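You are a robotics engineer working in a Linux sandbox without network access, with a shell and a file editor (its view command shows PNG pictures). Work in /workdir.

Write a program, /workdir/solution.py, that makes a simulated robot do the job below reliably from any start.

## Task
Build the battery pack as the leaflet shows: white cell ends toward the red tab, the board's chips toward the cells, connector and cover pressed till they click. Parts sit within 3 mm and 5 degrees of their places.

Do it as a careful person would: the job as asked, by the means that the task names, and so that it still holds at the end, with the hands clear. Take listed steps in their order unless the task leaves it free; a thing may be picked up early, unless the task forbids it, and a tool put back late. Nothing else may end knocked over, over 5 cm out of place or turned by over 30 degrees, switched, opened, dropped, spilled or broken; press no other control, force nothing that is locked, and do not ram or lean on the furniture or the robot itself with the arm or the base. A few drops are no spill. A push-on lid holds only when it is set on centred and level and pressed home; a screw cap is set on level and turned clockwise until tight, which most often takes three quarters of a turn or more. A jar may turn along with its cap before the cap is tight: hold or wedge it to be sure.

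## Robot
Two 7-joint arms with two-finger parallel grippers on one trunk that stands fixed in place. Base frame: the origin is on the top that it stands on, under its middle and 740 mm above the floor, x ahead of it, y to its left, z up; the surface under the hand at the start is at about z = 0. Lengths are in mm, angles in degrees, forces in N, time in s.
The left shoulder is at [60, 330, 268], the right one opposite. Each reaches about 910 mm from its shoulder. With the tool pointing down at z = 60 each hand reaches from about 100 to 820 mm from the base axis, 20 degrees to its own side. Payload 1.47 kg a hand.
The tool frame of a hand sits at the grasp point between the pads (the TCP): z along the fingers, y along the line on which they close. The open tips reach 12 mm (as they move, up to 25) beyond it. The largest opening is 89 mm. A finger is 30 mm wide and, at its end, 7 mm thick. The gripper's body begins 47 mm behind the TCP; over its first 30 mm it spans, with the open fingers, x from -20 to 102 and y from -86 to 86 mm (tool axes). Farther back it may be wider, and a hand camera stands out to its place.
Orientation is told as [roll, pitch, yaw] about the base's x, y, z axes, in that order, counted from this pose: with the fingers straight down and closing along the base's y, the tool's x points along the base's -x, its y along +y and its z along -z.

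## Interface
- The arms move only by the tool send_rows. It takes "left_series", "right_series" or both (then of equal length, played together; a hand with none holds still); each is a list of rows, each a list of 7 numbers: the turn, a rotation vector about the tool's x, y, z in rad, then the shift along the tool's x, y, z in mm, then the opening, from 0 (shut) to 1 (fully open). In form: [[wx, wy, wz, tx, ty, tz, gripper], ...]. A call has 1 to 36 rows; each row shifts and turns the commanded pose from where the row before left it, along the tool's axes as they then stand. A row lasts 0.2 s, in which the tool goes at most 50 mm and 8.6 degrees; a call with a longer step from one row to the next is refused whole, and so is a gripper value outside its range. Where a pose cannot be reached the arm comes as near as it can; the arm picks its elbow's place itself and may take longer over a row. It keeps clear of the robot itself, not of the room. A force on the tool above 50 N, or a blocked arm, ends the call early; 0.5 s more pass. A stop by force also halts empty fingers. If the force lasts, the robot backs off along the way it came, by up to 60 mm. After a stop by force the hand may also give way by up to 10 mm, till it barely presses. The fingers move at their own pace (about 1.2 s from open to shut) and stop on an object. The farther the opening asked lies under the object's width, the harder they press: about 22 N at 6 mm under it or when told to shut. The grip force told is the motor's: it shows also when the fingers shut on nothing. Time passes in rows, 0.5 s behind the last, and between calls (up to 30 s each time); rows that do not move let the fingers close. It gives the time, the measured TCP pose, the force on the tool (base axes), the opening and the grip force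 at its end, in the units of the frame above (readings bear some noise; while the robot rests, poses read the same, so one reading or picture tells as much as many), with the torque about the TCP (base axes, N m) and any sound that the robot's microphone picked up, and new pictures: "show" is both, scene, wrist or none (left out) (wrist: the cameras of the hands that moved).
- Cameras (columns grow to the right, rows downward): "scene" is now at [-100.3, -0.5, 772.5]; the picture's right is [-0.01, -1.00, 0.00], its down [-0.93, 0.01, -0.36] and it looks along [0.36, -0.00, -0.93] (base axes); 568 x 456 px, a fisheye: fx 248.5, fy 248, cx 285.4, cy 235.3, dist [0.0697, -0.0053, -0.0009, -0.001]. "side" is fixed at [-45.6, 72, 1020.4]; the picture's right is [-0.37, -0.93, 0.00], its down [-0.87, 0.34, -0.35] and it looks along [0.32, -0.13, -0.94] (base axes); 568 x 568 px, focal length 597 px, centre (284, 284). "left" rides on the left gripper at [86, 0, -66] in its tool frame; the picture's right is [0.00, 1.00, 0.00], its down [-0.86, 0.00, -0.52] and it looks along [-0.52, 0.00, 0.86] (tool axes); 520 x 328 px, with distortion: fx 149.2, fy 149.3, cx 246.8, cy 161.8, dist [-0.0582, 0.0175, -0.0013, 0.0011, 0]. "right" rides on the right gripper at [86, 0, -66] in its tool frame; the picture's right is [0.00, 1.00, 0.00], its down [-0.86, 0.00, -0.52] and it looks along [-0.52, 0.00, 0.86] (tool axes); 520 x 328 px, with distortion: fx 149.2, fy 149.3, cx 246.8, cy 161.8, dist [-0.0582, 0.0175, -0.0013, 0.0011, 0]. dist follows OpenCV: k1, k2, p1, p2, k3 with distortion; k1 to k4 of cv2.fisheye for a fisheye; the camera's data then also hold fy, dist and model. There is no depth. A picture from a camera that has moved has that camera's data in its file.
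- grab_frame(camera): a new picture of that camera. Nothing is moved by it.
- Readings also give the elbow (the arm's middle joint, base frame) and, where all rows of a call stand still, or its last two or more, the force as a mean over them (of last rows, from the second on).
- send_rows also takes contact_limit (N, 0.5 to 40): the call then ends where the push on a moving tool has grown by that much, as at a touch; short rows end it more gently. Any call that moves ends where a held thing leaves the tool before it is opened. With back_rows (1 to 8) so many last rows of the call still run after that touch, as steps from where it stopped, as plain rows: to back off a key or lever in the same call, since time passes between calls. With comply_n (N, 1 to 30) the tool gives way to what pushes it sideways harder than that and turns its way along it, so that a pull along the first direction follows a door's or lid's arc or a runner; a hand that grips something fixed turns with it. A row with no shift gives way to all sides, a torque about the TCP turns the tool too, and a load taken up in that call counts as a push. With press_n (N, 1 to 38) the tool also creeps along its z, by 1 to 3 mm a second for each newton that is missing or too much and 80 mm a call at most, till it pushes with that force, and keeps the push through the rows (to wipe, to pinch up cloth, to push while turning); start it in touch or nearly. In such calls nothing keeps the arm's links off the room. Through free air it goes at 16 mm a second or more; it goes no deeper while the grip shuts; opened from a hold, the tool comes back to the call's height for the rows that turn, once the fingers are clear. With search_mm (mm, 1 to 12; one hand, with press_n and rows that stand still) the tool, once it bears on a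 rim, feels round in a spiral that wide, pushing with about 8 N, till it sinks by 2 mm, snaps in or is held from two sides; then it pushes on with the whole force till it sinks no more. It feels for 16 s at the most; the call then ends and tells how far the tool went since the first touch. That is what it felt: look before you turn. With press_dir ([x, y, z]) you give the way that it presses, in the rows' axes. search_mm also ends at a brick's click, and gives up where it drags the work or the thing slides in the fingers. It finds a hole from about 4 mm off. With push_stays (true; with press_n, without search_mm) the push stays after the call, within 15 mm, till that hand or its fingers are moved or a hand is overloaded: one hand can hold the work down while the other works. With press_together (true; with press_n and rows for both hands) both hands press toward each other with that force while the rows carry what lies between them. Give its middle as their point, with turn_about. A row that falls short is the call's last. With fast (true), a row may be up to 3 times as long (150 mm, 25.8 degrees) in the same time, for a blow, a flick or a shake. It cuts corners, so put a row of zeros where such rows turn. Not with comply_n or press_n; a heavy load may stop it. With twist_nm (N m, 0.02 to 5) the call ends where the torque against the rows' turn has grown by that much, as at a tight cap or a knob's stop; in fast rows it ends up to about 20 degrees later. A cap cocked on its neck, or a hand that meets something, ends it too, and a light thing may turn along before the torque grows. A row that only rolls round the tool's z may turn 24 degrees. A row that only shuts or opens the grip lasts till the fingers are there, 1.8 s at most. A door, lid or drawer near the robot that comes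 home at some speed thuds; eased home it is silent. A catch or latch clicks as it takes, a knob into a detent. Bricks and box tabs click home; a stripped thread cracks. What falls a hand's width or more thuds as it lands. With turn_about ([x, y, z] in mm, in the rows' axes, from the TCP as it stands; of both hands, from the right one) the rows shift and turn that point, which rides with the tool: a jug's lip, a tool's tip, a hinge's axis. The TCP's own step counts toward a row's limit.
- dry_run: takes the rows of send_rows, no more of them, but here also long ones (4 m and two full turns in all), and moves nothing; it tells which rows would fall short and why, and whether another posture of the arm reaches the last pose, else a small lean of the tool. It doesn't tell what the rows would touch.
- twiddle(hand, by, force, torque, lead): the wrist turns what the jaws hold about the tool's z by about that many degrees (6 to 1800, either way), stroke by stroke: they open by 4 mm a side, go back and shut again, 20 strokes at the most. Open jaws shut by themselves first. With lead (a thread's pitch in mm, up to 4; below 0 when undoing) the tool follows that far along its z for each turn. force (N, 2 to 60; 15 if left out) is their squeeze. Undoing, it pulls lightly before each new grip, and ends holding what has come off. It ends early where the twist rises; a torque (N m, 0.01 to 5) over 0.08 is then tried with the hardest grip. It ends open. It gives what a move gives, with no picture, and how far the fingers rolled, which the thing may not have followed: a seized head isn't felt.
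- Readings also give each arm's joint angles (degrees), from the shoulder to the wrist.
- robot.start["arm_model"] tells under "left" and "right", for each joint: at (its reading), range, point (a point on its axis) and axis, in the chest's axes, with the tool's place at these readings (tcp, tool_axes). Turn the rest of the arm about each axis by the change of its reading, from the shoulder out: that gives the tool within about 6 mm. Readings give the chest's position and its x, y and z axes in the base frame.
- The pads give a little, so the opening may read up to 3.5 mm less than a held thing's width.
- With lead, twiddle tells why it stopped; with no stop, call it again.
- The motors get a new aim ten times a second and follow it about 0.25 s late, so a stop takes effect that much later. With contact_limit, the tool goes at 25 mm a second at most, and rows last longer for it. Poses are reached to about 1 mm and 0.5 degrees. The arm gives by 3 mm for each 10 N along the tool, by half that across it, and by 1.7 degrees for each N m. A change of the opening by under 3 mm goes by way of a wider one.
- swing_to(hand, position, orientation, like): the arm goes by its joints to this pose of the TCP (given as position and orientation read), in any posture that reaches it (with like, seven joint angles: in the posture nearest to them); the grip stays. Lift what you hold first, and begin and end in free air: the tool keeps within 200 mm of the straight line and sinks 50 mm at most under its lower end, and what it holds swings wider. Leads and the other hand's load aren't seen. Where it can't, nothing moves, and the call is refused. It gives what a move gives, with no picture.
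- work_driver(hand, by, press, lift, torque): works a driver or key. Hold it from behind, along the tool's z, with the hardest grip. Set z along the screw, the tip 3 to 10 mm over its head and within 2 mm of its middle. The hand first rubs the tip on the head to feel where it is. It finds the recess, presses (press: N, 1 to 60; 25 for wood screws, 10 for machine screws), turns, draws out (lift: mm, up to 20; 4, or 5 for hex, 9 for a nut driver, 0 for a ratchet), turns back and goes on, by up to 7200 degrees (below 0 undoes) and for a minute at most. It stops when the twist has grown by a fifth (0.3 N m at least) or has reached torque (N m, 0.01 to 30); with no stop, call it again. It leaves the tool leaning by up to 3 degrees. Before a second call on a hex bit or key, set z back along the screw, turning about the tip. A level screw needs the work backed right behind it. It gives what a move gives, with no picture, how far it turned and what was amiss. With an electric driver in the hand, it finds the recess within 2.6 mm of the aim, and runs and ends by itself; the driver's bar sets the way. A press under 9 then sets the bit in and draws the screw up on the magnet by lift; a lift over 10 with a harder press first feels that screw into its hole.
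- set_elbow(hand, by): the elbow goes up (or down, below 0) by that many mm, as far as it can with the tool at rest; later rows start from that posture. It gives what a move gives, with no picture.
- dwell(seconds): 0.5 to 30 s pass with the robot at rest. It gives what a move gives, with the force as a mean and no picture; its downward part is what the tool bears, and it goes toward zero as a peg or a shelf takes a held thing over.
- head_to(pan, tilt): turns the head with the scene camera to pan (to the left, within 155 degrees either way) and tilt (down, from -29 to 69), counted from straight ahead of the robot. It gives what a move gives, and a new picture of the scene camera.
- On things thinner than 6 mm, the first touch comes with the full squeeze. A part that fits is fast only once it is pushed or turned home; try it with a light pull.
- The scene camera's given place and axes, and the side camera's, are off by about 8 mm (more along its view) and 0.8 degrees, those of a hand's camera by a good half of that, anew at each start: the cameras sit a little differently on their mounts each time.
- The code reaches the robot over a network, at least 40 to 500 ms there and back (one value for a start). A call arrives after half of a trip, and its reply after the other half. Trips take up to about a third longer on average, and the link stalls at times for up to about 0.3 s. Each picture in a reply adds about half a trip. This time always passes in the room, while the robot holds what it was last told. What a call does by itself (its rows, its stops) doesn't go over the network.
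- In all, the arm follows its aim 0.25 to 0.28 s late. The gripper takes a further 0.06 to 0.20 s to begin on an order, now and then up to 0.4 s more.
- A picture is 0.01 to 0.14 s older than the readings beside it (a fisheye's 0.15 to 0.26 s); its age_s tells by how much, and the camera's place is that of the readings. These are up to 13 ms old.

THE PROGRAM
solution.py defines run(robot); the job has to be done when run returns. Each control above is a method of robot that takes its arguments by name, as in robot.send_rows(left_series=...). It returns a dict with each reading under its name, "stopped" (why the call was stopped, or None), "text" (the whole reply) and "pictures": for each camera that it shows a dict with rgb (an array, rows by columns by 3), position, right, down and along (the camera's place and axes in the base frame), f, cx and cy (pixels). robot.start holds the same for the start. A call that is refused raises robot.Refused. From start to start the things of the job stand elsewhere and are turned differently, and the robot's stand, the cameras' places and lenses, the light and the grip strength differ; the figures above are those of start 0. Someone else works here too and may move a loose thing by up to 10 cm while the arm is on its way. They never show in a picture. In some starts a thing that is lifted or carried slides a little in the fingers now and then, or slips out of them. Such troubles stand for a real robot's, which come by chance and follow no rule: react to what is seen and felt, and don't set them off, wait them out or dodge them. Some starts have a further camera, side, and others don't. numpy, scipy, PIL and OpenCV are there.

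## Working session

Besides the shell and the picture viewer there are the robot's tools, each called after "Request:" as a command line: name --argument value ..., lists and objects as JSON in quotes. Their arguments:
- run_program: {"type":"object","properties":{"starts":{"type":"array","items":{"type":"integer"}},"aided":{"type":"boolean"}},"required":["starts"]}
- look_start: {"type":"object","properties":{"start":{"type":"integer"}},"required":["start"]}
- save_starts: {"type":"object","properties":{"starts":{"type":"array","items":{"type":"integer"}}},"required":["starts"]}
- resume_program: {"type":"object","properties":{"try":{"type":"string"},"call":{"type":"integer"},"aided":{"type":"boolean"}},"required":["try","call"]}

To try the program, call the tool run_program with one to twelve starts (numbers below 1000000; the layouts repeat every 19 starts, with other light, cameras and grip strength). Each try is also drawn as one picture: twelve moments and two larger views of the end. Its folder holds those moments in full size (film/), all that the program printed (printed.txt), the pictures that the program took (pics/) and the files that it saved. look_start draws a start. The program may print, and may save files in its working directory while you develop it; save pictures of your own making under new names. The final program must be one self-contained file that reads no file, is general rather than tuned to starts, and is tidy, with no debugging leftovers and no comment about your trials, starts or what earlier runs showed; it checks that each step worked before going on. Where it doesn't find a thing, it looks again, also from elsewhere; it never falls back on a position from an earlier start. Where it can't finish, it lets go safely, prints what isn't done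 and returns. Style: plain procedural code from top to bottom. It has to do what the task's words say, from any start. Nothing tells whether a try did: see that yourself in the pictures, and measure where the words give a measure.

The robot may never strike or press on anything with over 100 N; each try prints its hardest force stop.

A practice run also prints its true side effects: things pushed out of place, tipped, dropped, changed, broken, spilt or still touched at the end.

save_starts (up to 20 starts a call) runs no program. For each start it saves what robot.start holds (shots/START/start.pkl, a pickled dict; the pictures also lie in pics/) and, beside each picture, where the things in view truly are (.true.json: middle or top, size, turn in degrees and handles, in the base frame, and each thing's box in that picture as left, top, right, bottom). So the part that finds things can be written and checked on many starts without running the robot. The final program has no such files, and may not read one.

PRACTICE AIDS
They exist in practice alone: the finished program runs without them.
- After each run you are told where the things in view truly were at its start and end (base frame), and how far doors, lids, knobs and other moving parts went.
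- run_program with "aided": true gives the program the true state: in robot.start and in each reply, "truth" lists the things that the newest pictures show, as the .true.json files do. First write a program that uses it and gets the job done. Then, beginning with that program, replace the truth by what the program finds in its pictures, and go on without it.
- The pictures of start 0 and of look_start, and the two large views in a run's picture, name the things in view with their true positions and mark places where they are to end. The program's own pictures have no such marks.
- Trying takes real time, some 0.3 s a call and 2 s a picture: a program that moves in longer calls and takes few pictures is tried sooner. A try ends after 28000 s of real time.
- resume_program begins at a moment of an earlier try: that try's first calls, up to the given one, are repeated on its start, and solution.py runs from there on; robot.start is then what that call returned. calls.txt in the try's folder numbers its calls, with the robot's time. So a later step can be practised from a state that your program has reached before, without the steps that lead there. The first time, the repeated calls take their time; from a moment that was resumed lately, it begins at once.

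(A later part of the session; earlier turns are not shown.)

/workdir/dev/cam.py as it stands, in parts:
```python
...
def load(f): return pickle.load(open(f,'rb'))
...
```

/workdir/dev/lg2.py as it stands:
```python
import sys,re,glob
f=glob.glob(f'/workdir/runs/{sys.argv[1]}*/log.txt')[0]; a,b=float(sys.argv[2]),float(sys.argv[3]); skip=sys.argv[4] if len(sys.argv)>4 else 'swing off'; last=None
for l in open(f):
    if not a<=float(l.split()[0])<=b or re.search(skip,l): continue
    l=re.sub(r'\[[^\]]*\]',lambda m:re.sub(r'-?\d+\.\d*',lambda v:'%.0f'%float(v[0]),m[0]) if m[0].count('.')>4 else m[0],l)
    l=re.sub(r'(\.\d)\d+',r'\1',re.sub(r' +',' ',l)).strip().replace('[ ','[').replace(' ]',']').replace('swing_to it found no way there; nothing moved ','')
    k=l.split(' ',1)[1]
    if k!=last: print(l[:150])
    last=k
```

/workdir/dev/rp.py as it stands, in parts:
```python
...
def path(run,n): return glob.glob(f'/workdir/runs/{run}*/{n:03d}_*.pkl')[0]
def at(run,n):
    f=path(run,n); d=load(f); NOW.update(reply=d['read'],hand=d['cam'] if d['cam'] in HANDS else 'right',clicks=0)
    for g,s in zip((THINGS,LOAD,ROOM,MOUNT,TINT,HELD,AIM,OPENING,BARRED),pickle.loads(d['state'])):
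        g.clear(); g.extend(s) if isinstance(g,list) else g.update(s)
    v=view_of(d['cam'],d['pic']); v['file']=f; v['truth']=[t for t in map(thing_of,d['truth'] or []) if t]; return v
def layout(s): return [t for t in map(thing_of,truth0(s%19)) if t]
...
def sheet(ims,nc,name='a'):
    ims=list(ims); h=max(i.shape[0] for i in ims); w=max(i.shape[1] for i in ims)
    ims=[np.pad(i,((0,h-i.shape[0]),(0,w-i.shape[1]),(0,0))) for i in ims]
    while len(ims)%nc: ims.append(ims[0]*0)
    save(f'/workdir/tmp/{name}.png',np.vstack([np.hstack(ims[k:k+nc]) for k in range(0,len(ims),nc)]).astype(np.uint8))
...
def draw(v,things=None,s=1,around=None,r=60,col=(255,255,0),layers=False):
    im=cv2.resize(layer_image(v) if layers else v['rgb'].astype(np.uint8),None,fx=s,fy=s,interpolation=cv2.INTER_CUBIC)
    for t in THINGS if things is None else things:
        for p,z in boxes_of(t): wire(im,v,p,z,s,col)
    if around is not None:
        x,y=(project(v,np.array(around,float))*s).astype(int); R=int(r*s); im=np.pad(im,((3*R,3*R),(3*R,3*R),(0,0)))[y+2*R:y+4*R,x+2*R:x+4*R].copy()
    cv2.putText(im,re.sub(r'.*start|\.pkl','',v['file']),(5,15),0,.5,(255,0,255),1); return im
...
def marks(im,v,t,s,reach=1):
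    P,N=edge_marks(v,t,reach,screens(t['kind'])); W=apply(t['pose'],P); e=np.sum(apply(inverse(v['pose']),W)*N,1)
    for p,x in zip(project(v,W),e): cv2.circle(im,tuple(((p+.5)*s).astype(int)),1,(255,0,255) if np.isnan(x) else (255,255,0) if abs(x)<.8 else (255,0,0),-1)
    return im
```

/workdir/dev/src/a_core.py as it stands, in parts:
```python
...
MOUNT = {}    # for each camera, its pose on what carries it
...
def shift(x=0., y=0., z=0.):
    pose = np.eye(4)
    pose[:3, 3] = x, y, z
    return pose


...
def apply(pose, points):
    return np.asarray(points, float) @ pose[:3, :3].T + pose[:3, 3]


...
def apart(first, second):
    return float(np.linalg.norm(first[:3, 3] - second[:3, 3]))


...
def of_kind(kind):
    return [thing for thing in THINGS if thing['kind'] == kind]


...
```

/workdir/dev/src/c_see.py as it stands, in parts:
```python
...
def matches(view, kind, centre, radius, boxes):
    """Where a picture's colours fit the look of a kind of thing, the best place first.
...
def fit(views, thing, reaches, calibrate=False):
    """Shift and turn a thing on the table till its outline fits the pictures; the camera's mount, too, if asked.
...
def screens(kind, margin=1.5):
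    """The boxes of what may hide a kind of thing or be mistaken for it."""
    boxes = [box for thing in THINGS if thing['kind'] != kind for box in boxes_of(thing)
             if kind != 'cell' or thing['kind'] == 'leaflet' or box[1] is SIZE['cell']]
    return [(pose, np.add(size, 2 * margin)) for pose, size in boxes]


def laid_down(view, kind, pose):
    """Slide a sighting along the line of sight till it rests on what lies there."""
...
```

View /workdir/tmp/a.png

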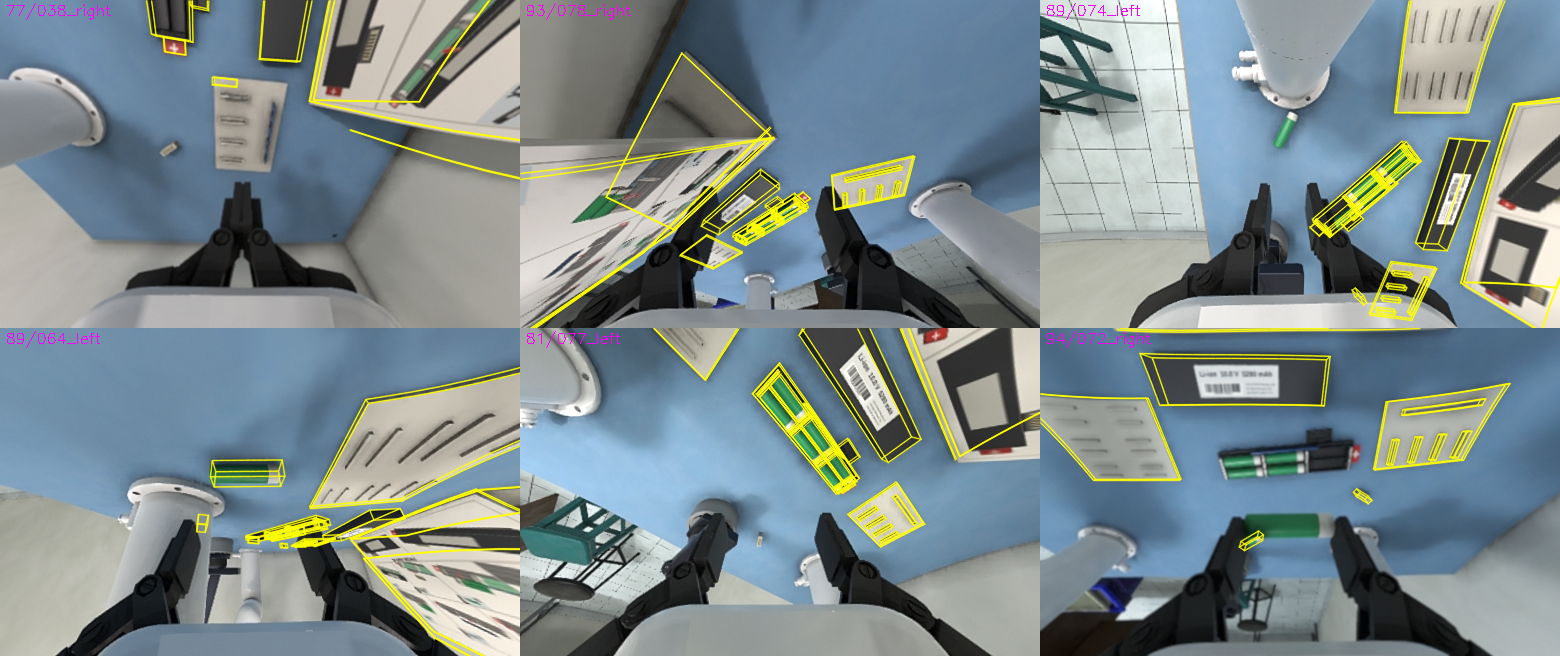

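```bash
cd /workdir/dev; export OMP_NUM_THREADS=1; python3 lg2.py 017_start77 0 2000 "swing off|lower|press" | grep -B8 -m1 "holder was not"; python3 lg2.py 017_start93 0 2000 "swing off|lower|press" | grep -B7 -m1 "connector was not"; python3 lg2.py 017_start89 0 2000 "swing off|lower|press|REFUSED" | grep -B9 -m1 "cell was not"
```

```text
213.0 pick plate right cost 0.8 grip 0.0 (356.5 -347.4 13.0|-4.5) [-3 -17 -0 163 -0 34 1]
217.6 fit #35 connector (346.1 -290.8 8.0|-4.5) d (-0.2 -4.3 0.0|1.3) [0] 0
217.6 fit #35 holder (380.2 -368.0 2.0|-94.6) d (-1.3 0.2 0.0|-0.1) [99] 128
230.2 fit #36 shell (295.1 -114.9 6.0|-98.7) d (0.2 0.0 0.0|-0.0) [86 94] 52
246.6 fill DONE 3 plate
248.7 fit #37 shell (295.2 -115.9 6.0|-98.5) d (1.0 0.2 0.0|0.1) [97] 34
251.9 fit #38 holder (379.9 -367.9 2.0|-94.6) d (-1.9 -2.5 0.0|1.4) [100] 144
251.9 search {} ho(380,-368)
251.9 SETBACK the holder was not where it was last seen #38
631.4 fit #76 cell (297.6 -45.8 12.0|-91.1) d (-0.1 -0.3 0.0|-0.0) [100] 19
631.4 fill DONE 11 cell
634.1 fit #77 cover (410.0 36.2 9.5|91.3) d (-1.7 1.0 0.0|0.1) [79] 64
634.1 fit #77 shell (312.0 27.6 6.0|-91.0) d (0.2 0.1 0.0|0.1) [98] 23
640.0 fit #78 connector (641.9 -153.8 8.0|1.1) d (1.6 3.1 0.0|1.1) [80] 2
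640.0 fit #78 connector (524.3 -154.0 8.0|-178.8) d (4.0 -2.9 0.0|1.2) [84] 3
640.0 search {} co(524,-154)
640.0 SETBACK the connector was not where it was last seen #78
606.0 pick cell left cost 12.9 grip 5.6 (47.2 230.4 9.0|62.4) [51 -81 70 171 52 95 -58]
616.8 SETBACK the left arm finds no way #72
616.8 no travel left [51 -80 59 168 42 98 -57] [51 -81 70 171 52 95 -58] [412 35 89 394 35 33]
616.8 pick cell left cost 13.0 grip 5.6 (47.2 230.4 9.0|62.4) [56 -71 66 172 47 87 -52]
621.9 SETBACK the left arm finds no way #72
621.9 no travel left [55 -75 56 169 38 93 -52] [56 -71 66 172 47 87 -52] [412 36 90 394 34 33]
621.9 pick cell left cost 13.3 grip 5.6 (47.2 230.4 9.0|62.4) [-129 81 -110 171 52 95 -58]
643.4 fit #74 cell (47.6 229.9 9.0|62.5) d (-0.6 0.1 0.0|2.5) [100] 24
643.4 search {} ce(48,230)
643.4 SETBACK the cell was not where it was last seen #74Traceback (most recent call last):
  File "/workdir/dev/lg2.py", line 8, in <module>
    if k!=last: print(l[:150])
                ~~~~~^^^^^^^^^
BrokenPipeError: [Errno 32] Broken pipe
Exception ignored on flushing sys.stdout:
BrokenPipeError: [Errno 32] Broken pipe
```

```bash
cd /workdir/dev; export OMP_NUM_THREADS=1; python3 lg2.py 017_start89 495 600 "swing off|lower|press|REFUSED|no travel|finds no" 2>&1| grep "pick\|fit.* cell (1[5-7]\|SETB" | cut -c1-100 | head -14; cat > cs.py <<'E'
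from rp import *
out=[]
for d in sorted(glob.glob('/workdir/runs/01[5-7]_*')):
    run=os.path.basename(d); s=int(run.split('start')[1]); tr=[t for t in layout(s) if t['kind']=='connector'][0]['pose']
    for f in sorted(glob.glob(d+'/[0-9][0-9][0-9]_*.pkl')):
        n=int(os.path.basename(f)[:3])
        if n<5 or n>130: continue
        st=load(f); T,Ld=pickle.loads(st['state'])[:2]
        if st['read'][st['cam']+'_position'][2]<140 if st['cam']!='scene' else True: continue
        if any(p[0]=='connector' for p in Ld['shell']) or any(h[0]=='connector' for h in st['held'].values()): break
        v=at(run,n); e=v['pose']; c=apply(e,[0,0,0]); ray=apply(v['carrier']@shift(*MOUNT[v['camera']][:3,3]),[-0.34,0,0.94])-c; c=(c-ray*c[2]/ray[2])[:2]
        for score,pose,dec in matches(v,'connector',c,250,screens('connector')):
            t={'kind':'connector','pose':laid_down(v,'connector',pose)}; sh,hold=fit([v],t,(8,4,1))
            out.append((run,n,score,sh[0],hold,apart(t['pose'],tr),apart(t['pose'],e),t['pose']))
pickle.dump(out,open('/workdir/tmp/cs.pkl','wb'))
E
time python3 cs.py; python3 - <<'E'
import pickle,numpy as np
O=pickle.load(open('/workdir/tmp/cs.pkl','rb')); A=np.array([o[2:7] for o in O]); T=A[:,3]<8
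np.set_printoptions(precision=2,suppress=True,linewidth=200)
print(T.sum(),(~T).sum())
for m in (T,~T): print(np.percentile(A[m][:,[0,1,2,4]],[0,5,25,50,75,95,100],axis=0).T)
F=(~T)&(((A[:,1]>.5)&(A[:,2]>3))|(A[:,0]>.65)); print(F.sum())
E
```

```text
498.9 pick cell left cost 13.4 grip 5.0 (167.1 389.2 9.0|-10.3) [-66 -33 14 173 21 70 12]
504.9 fit #64 cell (165.1 388.5 9.0|-9.9) d (-2.4 0.4 0.0|14.1) [86] 12
504.9 fit #64 cell (153.3 390.5 9.0|170.1) d (-6.4 -10.2 0.0|-21.9) [86] 12
504.9 SETBACK the cell lies otherwise than it seemed #64
504.9 pick cell right cost 11.4 grip 4.7 (47.2 230.4 9.0|62.4) [48 28 43 118 -13 36 -146]
520.5 pick cell right cost 11.2 grip 4.7 (47.2 230.4 9.0|62.4) [35 36 57 117 -30 40 -134]
526.3 pick cell right cost 11.6 grip 4.7 (47.2 230.4 9.0|62.4) [64 23 26 118 2 35 -156]
532.4 pick cell right cost 12.6 grip 4.7 (47.2 230.4 9.0|62.4) [26 50 71 115 -50 49 -122]
540.7 pick cell right cost 13.5 grip 4.7 (47.2 230.4 9.0|62.4) [23 62 78 114 -62 58 -116]
547.1 pick cell left cost 13.8 grip 5.6 (153.3 390.5 9.0|170.1) [43 -73 -64 171 -54 95 24]
556.8 fit #65 cell (165.8 389.0 9.0|-10.8) d (10.6 0.7 0.0|1.2) [91] 14
556.8 SETBACK the cell lies otherwise than it seemed #65
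556.8 pick cell left cost 15.8 grip 5.0 (165.8 389.0 9.0|-10.8) [-13 -46 -51 173 -19 69 45]
564.0 fit #66 cell (165.3 388.5 9.0|-10.3) d (-2.8 0.4 0.0|13.7) [84] 12
132 684
[[  0.36   0.39   0.9    0.97   0.98   0.99   1.  ]
 [  0.36   0.81   0.98   1.     1.     1.     1.  ]
 [  0.02   6.37  12.23  12.81  17.28  29.52  30.51]
 [257.11 258.38 282.25 320.02 352.81 406.16 443.34]]
[[  0.3    0.33   0.37   0.47   0.61   0.71   0.99]
 [  0.     0.     0.     0.49   0.7    0.9    1.  ]
 [  0.     0.     0.     4.     6.92  16.99  28.93]
 [255.07 258.   273.3  303.28 352.51 422.48 503.57]]
247
real	7m12.907s
user	6m47.321s
sys	0m2.021s
```

```bash
cd /workdir/dev; export OMP_NUM_THREADS=1; python3 - <<'E'
import pickle,numpy as np
O=pickle.load(open('/workdir/tmp/cs.pkl','rb'))
F=[o for o in O if o[5]>8 and o[2]+o[3]>1.55]; print(len(F))
print(' | '.join('%s#%d %.2f %.2f h%.0f d%.0f (%.0f,%.0f)'%(o[0][9:],o[1],*o[2:6],*o[7][:2,3]) for o in F[::2]))
T=[o for o in O if o[5]<8 and o[2]+o[3]<1.7]; print(len(T))
print(' | '.join('%s#%d %.2f %.2f h%.0f'%(o[0][9:],o[1],*o[2:5]) for o in T))
E
```

```text
7
60#5 0.86 0.99 h12 d14 (534,-217) | 77#103 0.98 0.94 h8 d78 (209,-325) | 88#5 0.99 1.00 h13 d10 (241,-120) | 91#31 0.86 0.76 h16 d212 (352,-102)
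22
60#23 0.41 1.00 h15 | 61#22 0.62 1.00 h13 | 67#24 0.41 0.89 h12 | 67#77 0.54 1.00 h10 | 67#80 0.55 1.00 h10 | 67#83 0.60 1.00 h12 | 67#86 0.53 1.00 h11 | 103#22 0.47 0.36 h7 | 103#23 0.36 0.93 h6 | 103#24 0.39 0.38 h13 | 103#25 0.48 0.99 h11 | 103#25 0.38 0.75 h0 | 77#98 0.37 0.48 h0 | 88#23 0.40 1.00 h6 | 90#25 0.56 0.99 h29 | 90#25 0.53 1.00 h30 | 90#67 0.37 1.00 h12 | 90#110 0.36 0.89 h1 | 90#117 0.36 0.68 h0 | 91#23 0.42 1.00 h13 | 91#24 0.40 0.64 h0 | 93#5 0.61 0.94 h6
```

```bash
cd /workdir/dev; export OMP_NUM_THREADS=1; cat > w1.py <<'E'
from rp import *
ims=[]
for run,n in(('017_start94',71),('017_start94',74),('017_start93',37),('017_start93',36)):
    v=at(run,n); t=of_kind('shell')[0]; im=draw(v,[],2); marks(im,v,t,2); ims.append(im[100:560,150:890])
sheet(ims,2)
E
python3 w1.py; python3 lg2.py 017_start93 0 2000 "swing off" 2>&1| grep -B22 -A12 -m1 "does not go" | cut -c1-90 | grep -v "^[0-9.]* lower z 4[34]"
```

```text
225.8 fill DONE 2 plate
227.9 fit #35 cover (410.1 35.6 9.5|91.4) d (-0.3 0.1 0.0|0.1) [89] 4
227.9 fit #35 shell (313.8 25.8 6.0|-91.5) d (-0.5 0.7 0.0|-0.3) [87] 26
227.9 pick plate left cost 0.0 grip 0.0 (234.6 -164.3 13.0|-28.6) [70 22 0 115 -0 43 42]
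232.6 fit #36 holder (228.5 -228.6 2.0|-118.6) d (-0.6 0.4 0.0|-0.0) [100] 123
236.9 lower z 36.5 of 36.0 False
246.2 fit #37 cover (410.4 36.9 9.5|91.2) d (1.4 -0.4 0.0|-0.3) [100] 32
246.2 fit #37 shell (313.8 25.8 6.0|-91.5) d (-0.0 0.0 0.0|0.0) [87 99] 51
252.8 press 6 N -> z 44.0 F [0.2, 0.9, 5.3]
258.0 press 6 N -> z 44.0 F [-0.3, 1.2, 6.4]
263.3 press 6 N -> z 43.9 F [-0.8, 0.5, 5.3]
268.2 press 6 N -> z 44.0 F [-0.5, 0.0, 5.3]
273.7 press 6 N -> z 44.0 F [-0.9, 0.4, 6.6]
278.7 press 6 N -> z 43.8 F [-2.2, 0.8, 6.6]
283.7 press 6 N -> z 43.7 F [-0.7, 0.6, 6.5]
283.7 SETBACK the plate does not go into its seat #37
291.7 fit #38 cover (410.3 35.5 9.5|91.5) d (-1.5 0.2 0.0|0.3) [87] 5
291.7 fit #38 shell (314.3 25.6 6.0|-91.5) d (0.2 0.5 0.0|0.1) [86] 27
294.4 fit #39 cover (410.0 36.7 9.5|91.4) d (1.2 0.2 0.0|-0.1) [95] 28
294.4 fit #39 shell (314.2 25.7 6.0|-91.5) d (-0.1 -0.1 0.0|-0.0) [87 86] 59
299.6 lower z 40.6 of 29.0 True
301.4 press 6 N -> z 40.4 F [0.4, 1.7, 3.1]
305.2 lower z 36.8 of 29.0 True
306.9 press 6 N -> z 36.5 F [-1.6, 2.2, 5.5]
313.2 lower z 45.2 of 40.4 True
314.9 press 5 N -> z 44.9 F [-1.3, 0.4, 5.0]
316.4 press_home plate -0.5 True
317.4 fill DONE 3 plate
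```

View /workdir/tmp/a.png

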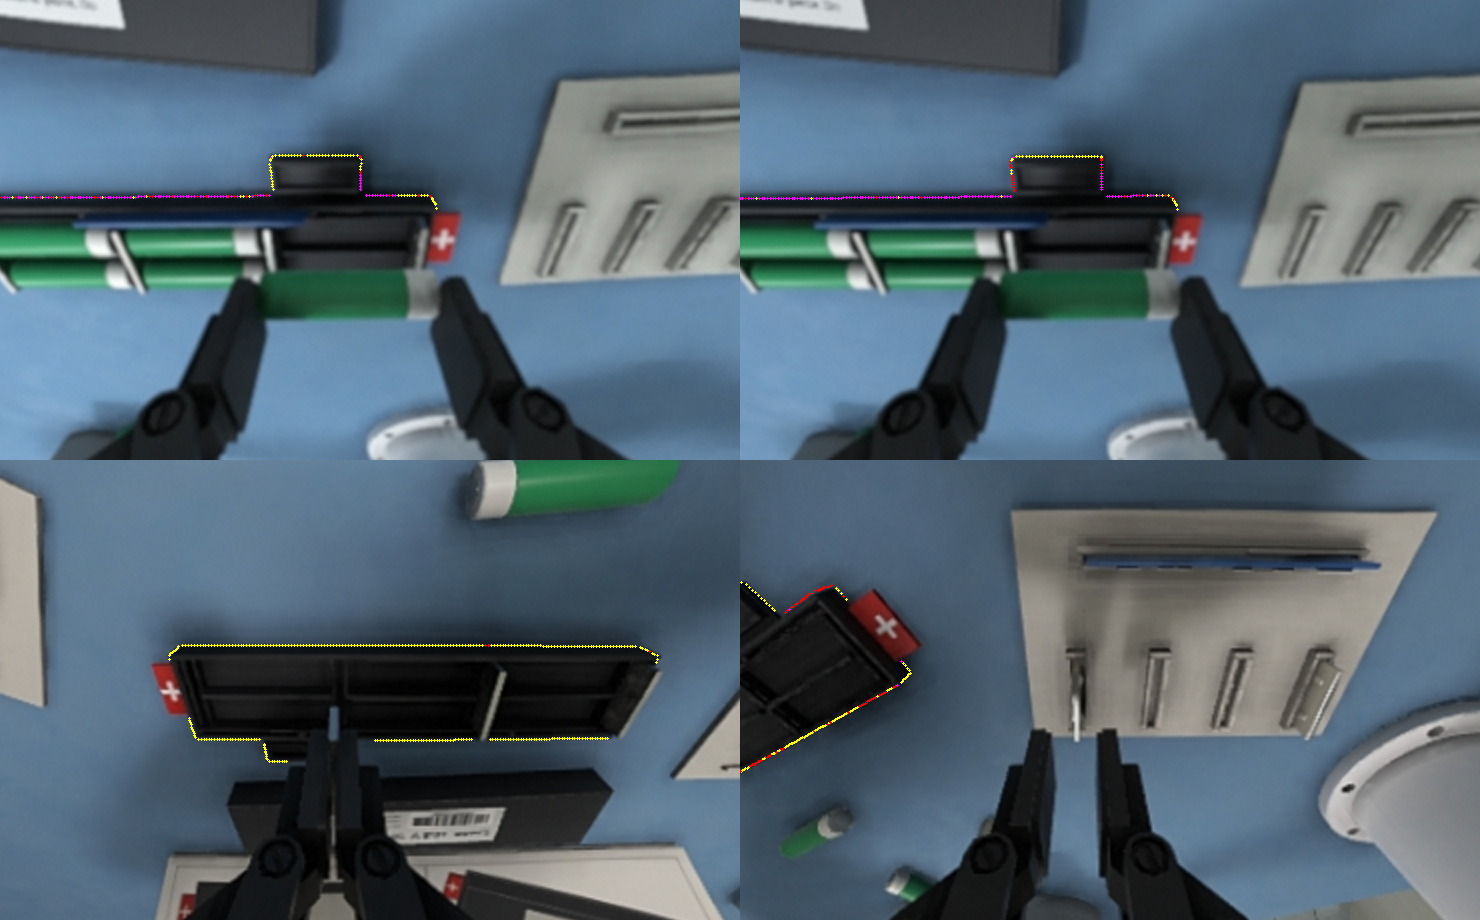

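```bash
cd /workdir/dev; export OMP_NUM_THREADS=1; for s in 90 91; do python3 lg2.py 017_start$s 0 2000 "swing off|fit" 2>&1| grep -B5 -A2 "not in the hand" | cut -c1-110 | head -24; echo; done; python3 lg2.py 017_start94 0 2000 "swing off|fit" 2>&1| grep -B3 "not in the hand" | cut -c1-110
```

```text
193.0 press 5 N -> z 45.2 F [-2.0, 0.7, 4.5]
194.6 press_home plate -0.2 True
195.6 fill DONE 1 plate
198.2 pick plate left cost 0.0 grip 0.0 (244.3 -264.7 13.0|-31.5) [73 39 -0 87 -0 54 41]
207.8 lower z 36.2 of 36.0 False
211.9 SETBACK the plate is not in the hand #33
211.9 pick plate left cost 0.0 grip 0.0 (244.3 -265.1 13.0|-31.5) [73 39 -0 87 0 54 41]
219.3 lower z 35.5 of 36.0 False
220.7 SETBACK the plate is not in the hand #34
223.5 LOSTPART plate (245.3 -264.6 12.5|-31.5)
230.6 FAILURE lost part
--
418.5 lower z 41.6 of 42.3 False
423.7 SETBACK the cell did not drop into its bay #53
426.8 search {} ce(232,117) ce(137,149) ce(489,184) ce(344,285) ce(330,67)
431.1 pick cell left cost 0.0 grip 0.0 (330.7 63.6 21.0|-88.1) [45 -2 0 147 0 35 -134]
444.3 lower z 39.4 of 39.0 False
446.2 SETBACK the cell is not in the hand #56
447.8 STOP stopped in row 3 (left hand): the held thing left the tool; the commanded pose is now the measured 
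451.7 search {} ce(232,116) ce(137,149) ce(491,183) ce(345,286) ce(326,64)
451.7 pick cell left cost 0.0 grip 0.0 (325.8 64.0 21.0|-90.0) [45 -2 -0 148 -0 35 45]
462.0 SETBACK the cell lies otherwise than it seemed #58
462.0 pick cell left cost 0.0 grip 0.0 (334.6 74.8 21.0|89.8) [43 -2 -0 148 -0 35 43]
471.4 lower z 38.6 of 39.0 False

126.5 search {'cell': -1} sh(291,-35) co(201,-22) ho(337,-306) ra(370,252) ce(480,-18) ce(397,5) ce(174,147) c
131.4 pick plate left cost 0.1 grip 0.0 (335.3 -241.4 13.0|-21.0) [64 41 -0 83 0 56 -137]
143.3 lower z 35.6 of 36.0 False
149.1 SETBACK the left arm was stopped on its way: stopped (left hand): the held thing left the tool; the comm
149.1 no travel left [49 -9 1 155 0 34 -124] [50 -10 0 156 0 34 -124] [233 130 35 234 126 34]
149.1 SETBACK the plate is not in the hand #30
149.1 LOSTPART plate (278.5 71.8 56.1|6.1)
151.4 FAILURE lost part
--
223.4 press 5 N -> z 45.1 F [-0.9, -0.1, 4.8]
224.8 press_home plate -0.3 True
225.6 fill DONE 2 plate
227.6 pick plate right cost 6.2 grip 0.0 (291.3 -353.6 13.0|-21.1) [-36 -40 39 173 35 46 -9]
239.1 lower z 36.0 of 36.0 False
242.6 SETBACK the plate is not in the hand #38
242.6 pick plate right cost 5.3 grip 0.0 (290.8 -353.3 13.0|-21.0) [-36 -40 39 173 35 46 -9]
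249.3 lower z 37.3 of 36.0 False
252.7 STOP stopped in row 2 (right hand): the held thing left the tool; the commanded pose is now the measured
252.7 SETBACK the plate is not in the hand #39
254.6 pick plate right cost 5.3 grip 0.0 (290.6 -353.9 13.0|-20.7) [24 -40 -39 173 -35 46 39]
262.7 lower z 36.2 of 36.0 False

366.2 fill DONE 5 board
370.4 pick cell right cost 0.2 grip 0.0 (211.3 166.4 9.0|-108.1) [73 21 0 116 -0 43 91]
383.9 lower z 26.8 of 27.0 False
386.2 SETBACK the cell is not in the hand #44
--
481.8 lower z 27.0 of 27.0 False
491.8 SETBACK the left arm was stopped on its way: stopped (left hand): the held thing left the tool; the comm
491.8 no travel left [48 10 0 128 1 43 -64] [63 24 0 112 -0 44 -112] [87 188 73 158 126 30]
491.8 SETBACK the cell is not in the hand #57
```

```bash
cd /workdir/dev; export OMP_NUM_THREADS=1; cat > w1.py <<'E'
from rp import *
ims=[]
for run,n,c in(('017_start90',33,(250,-260,5)),('017_start90',34,(250,-260,5)),('017_start90',35,(250,-260,5)),('017_start91',31,(358,-109,0)),('017_start91',32,(358,-109,0)),('017_start91',33,(358,-109,0))):
    v=at(run,n); ims.append(draw(v,[],3,c,85))
sheet(ims,3)
E
python3 w1.py
```

```text
(no output)
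```

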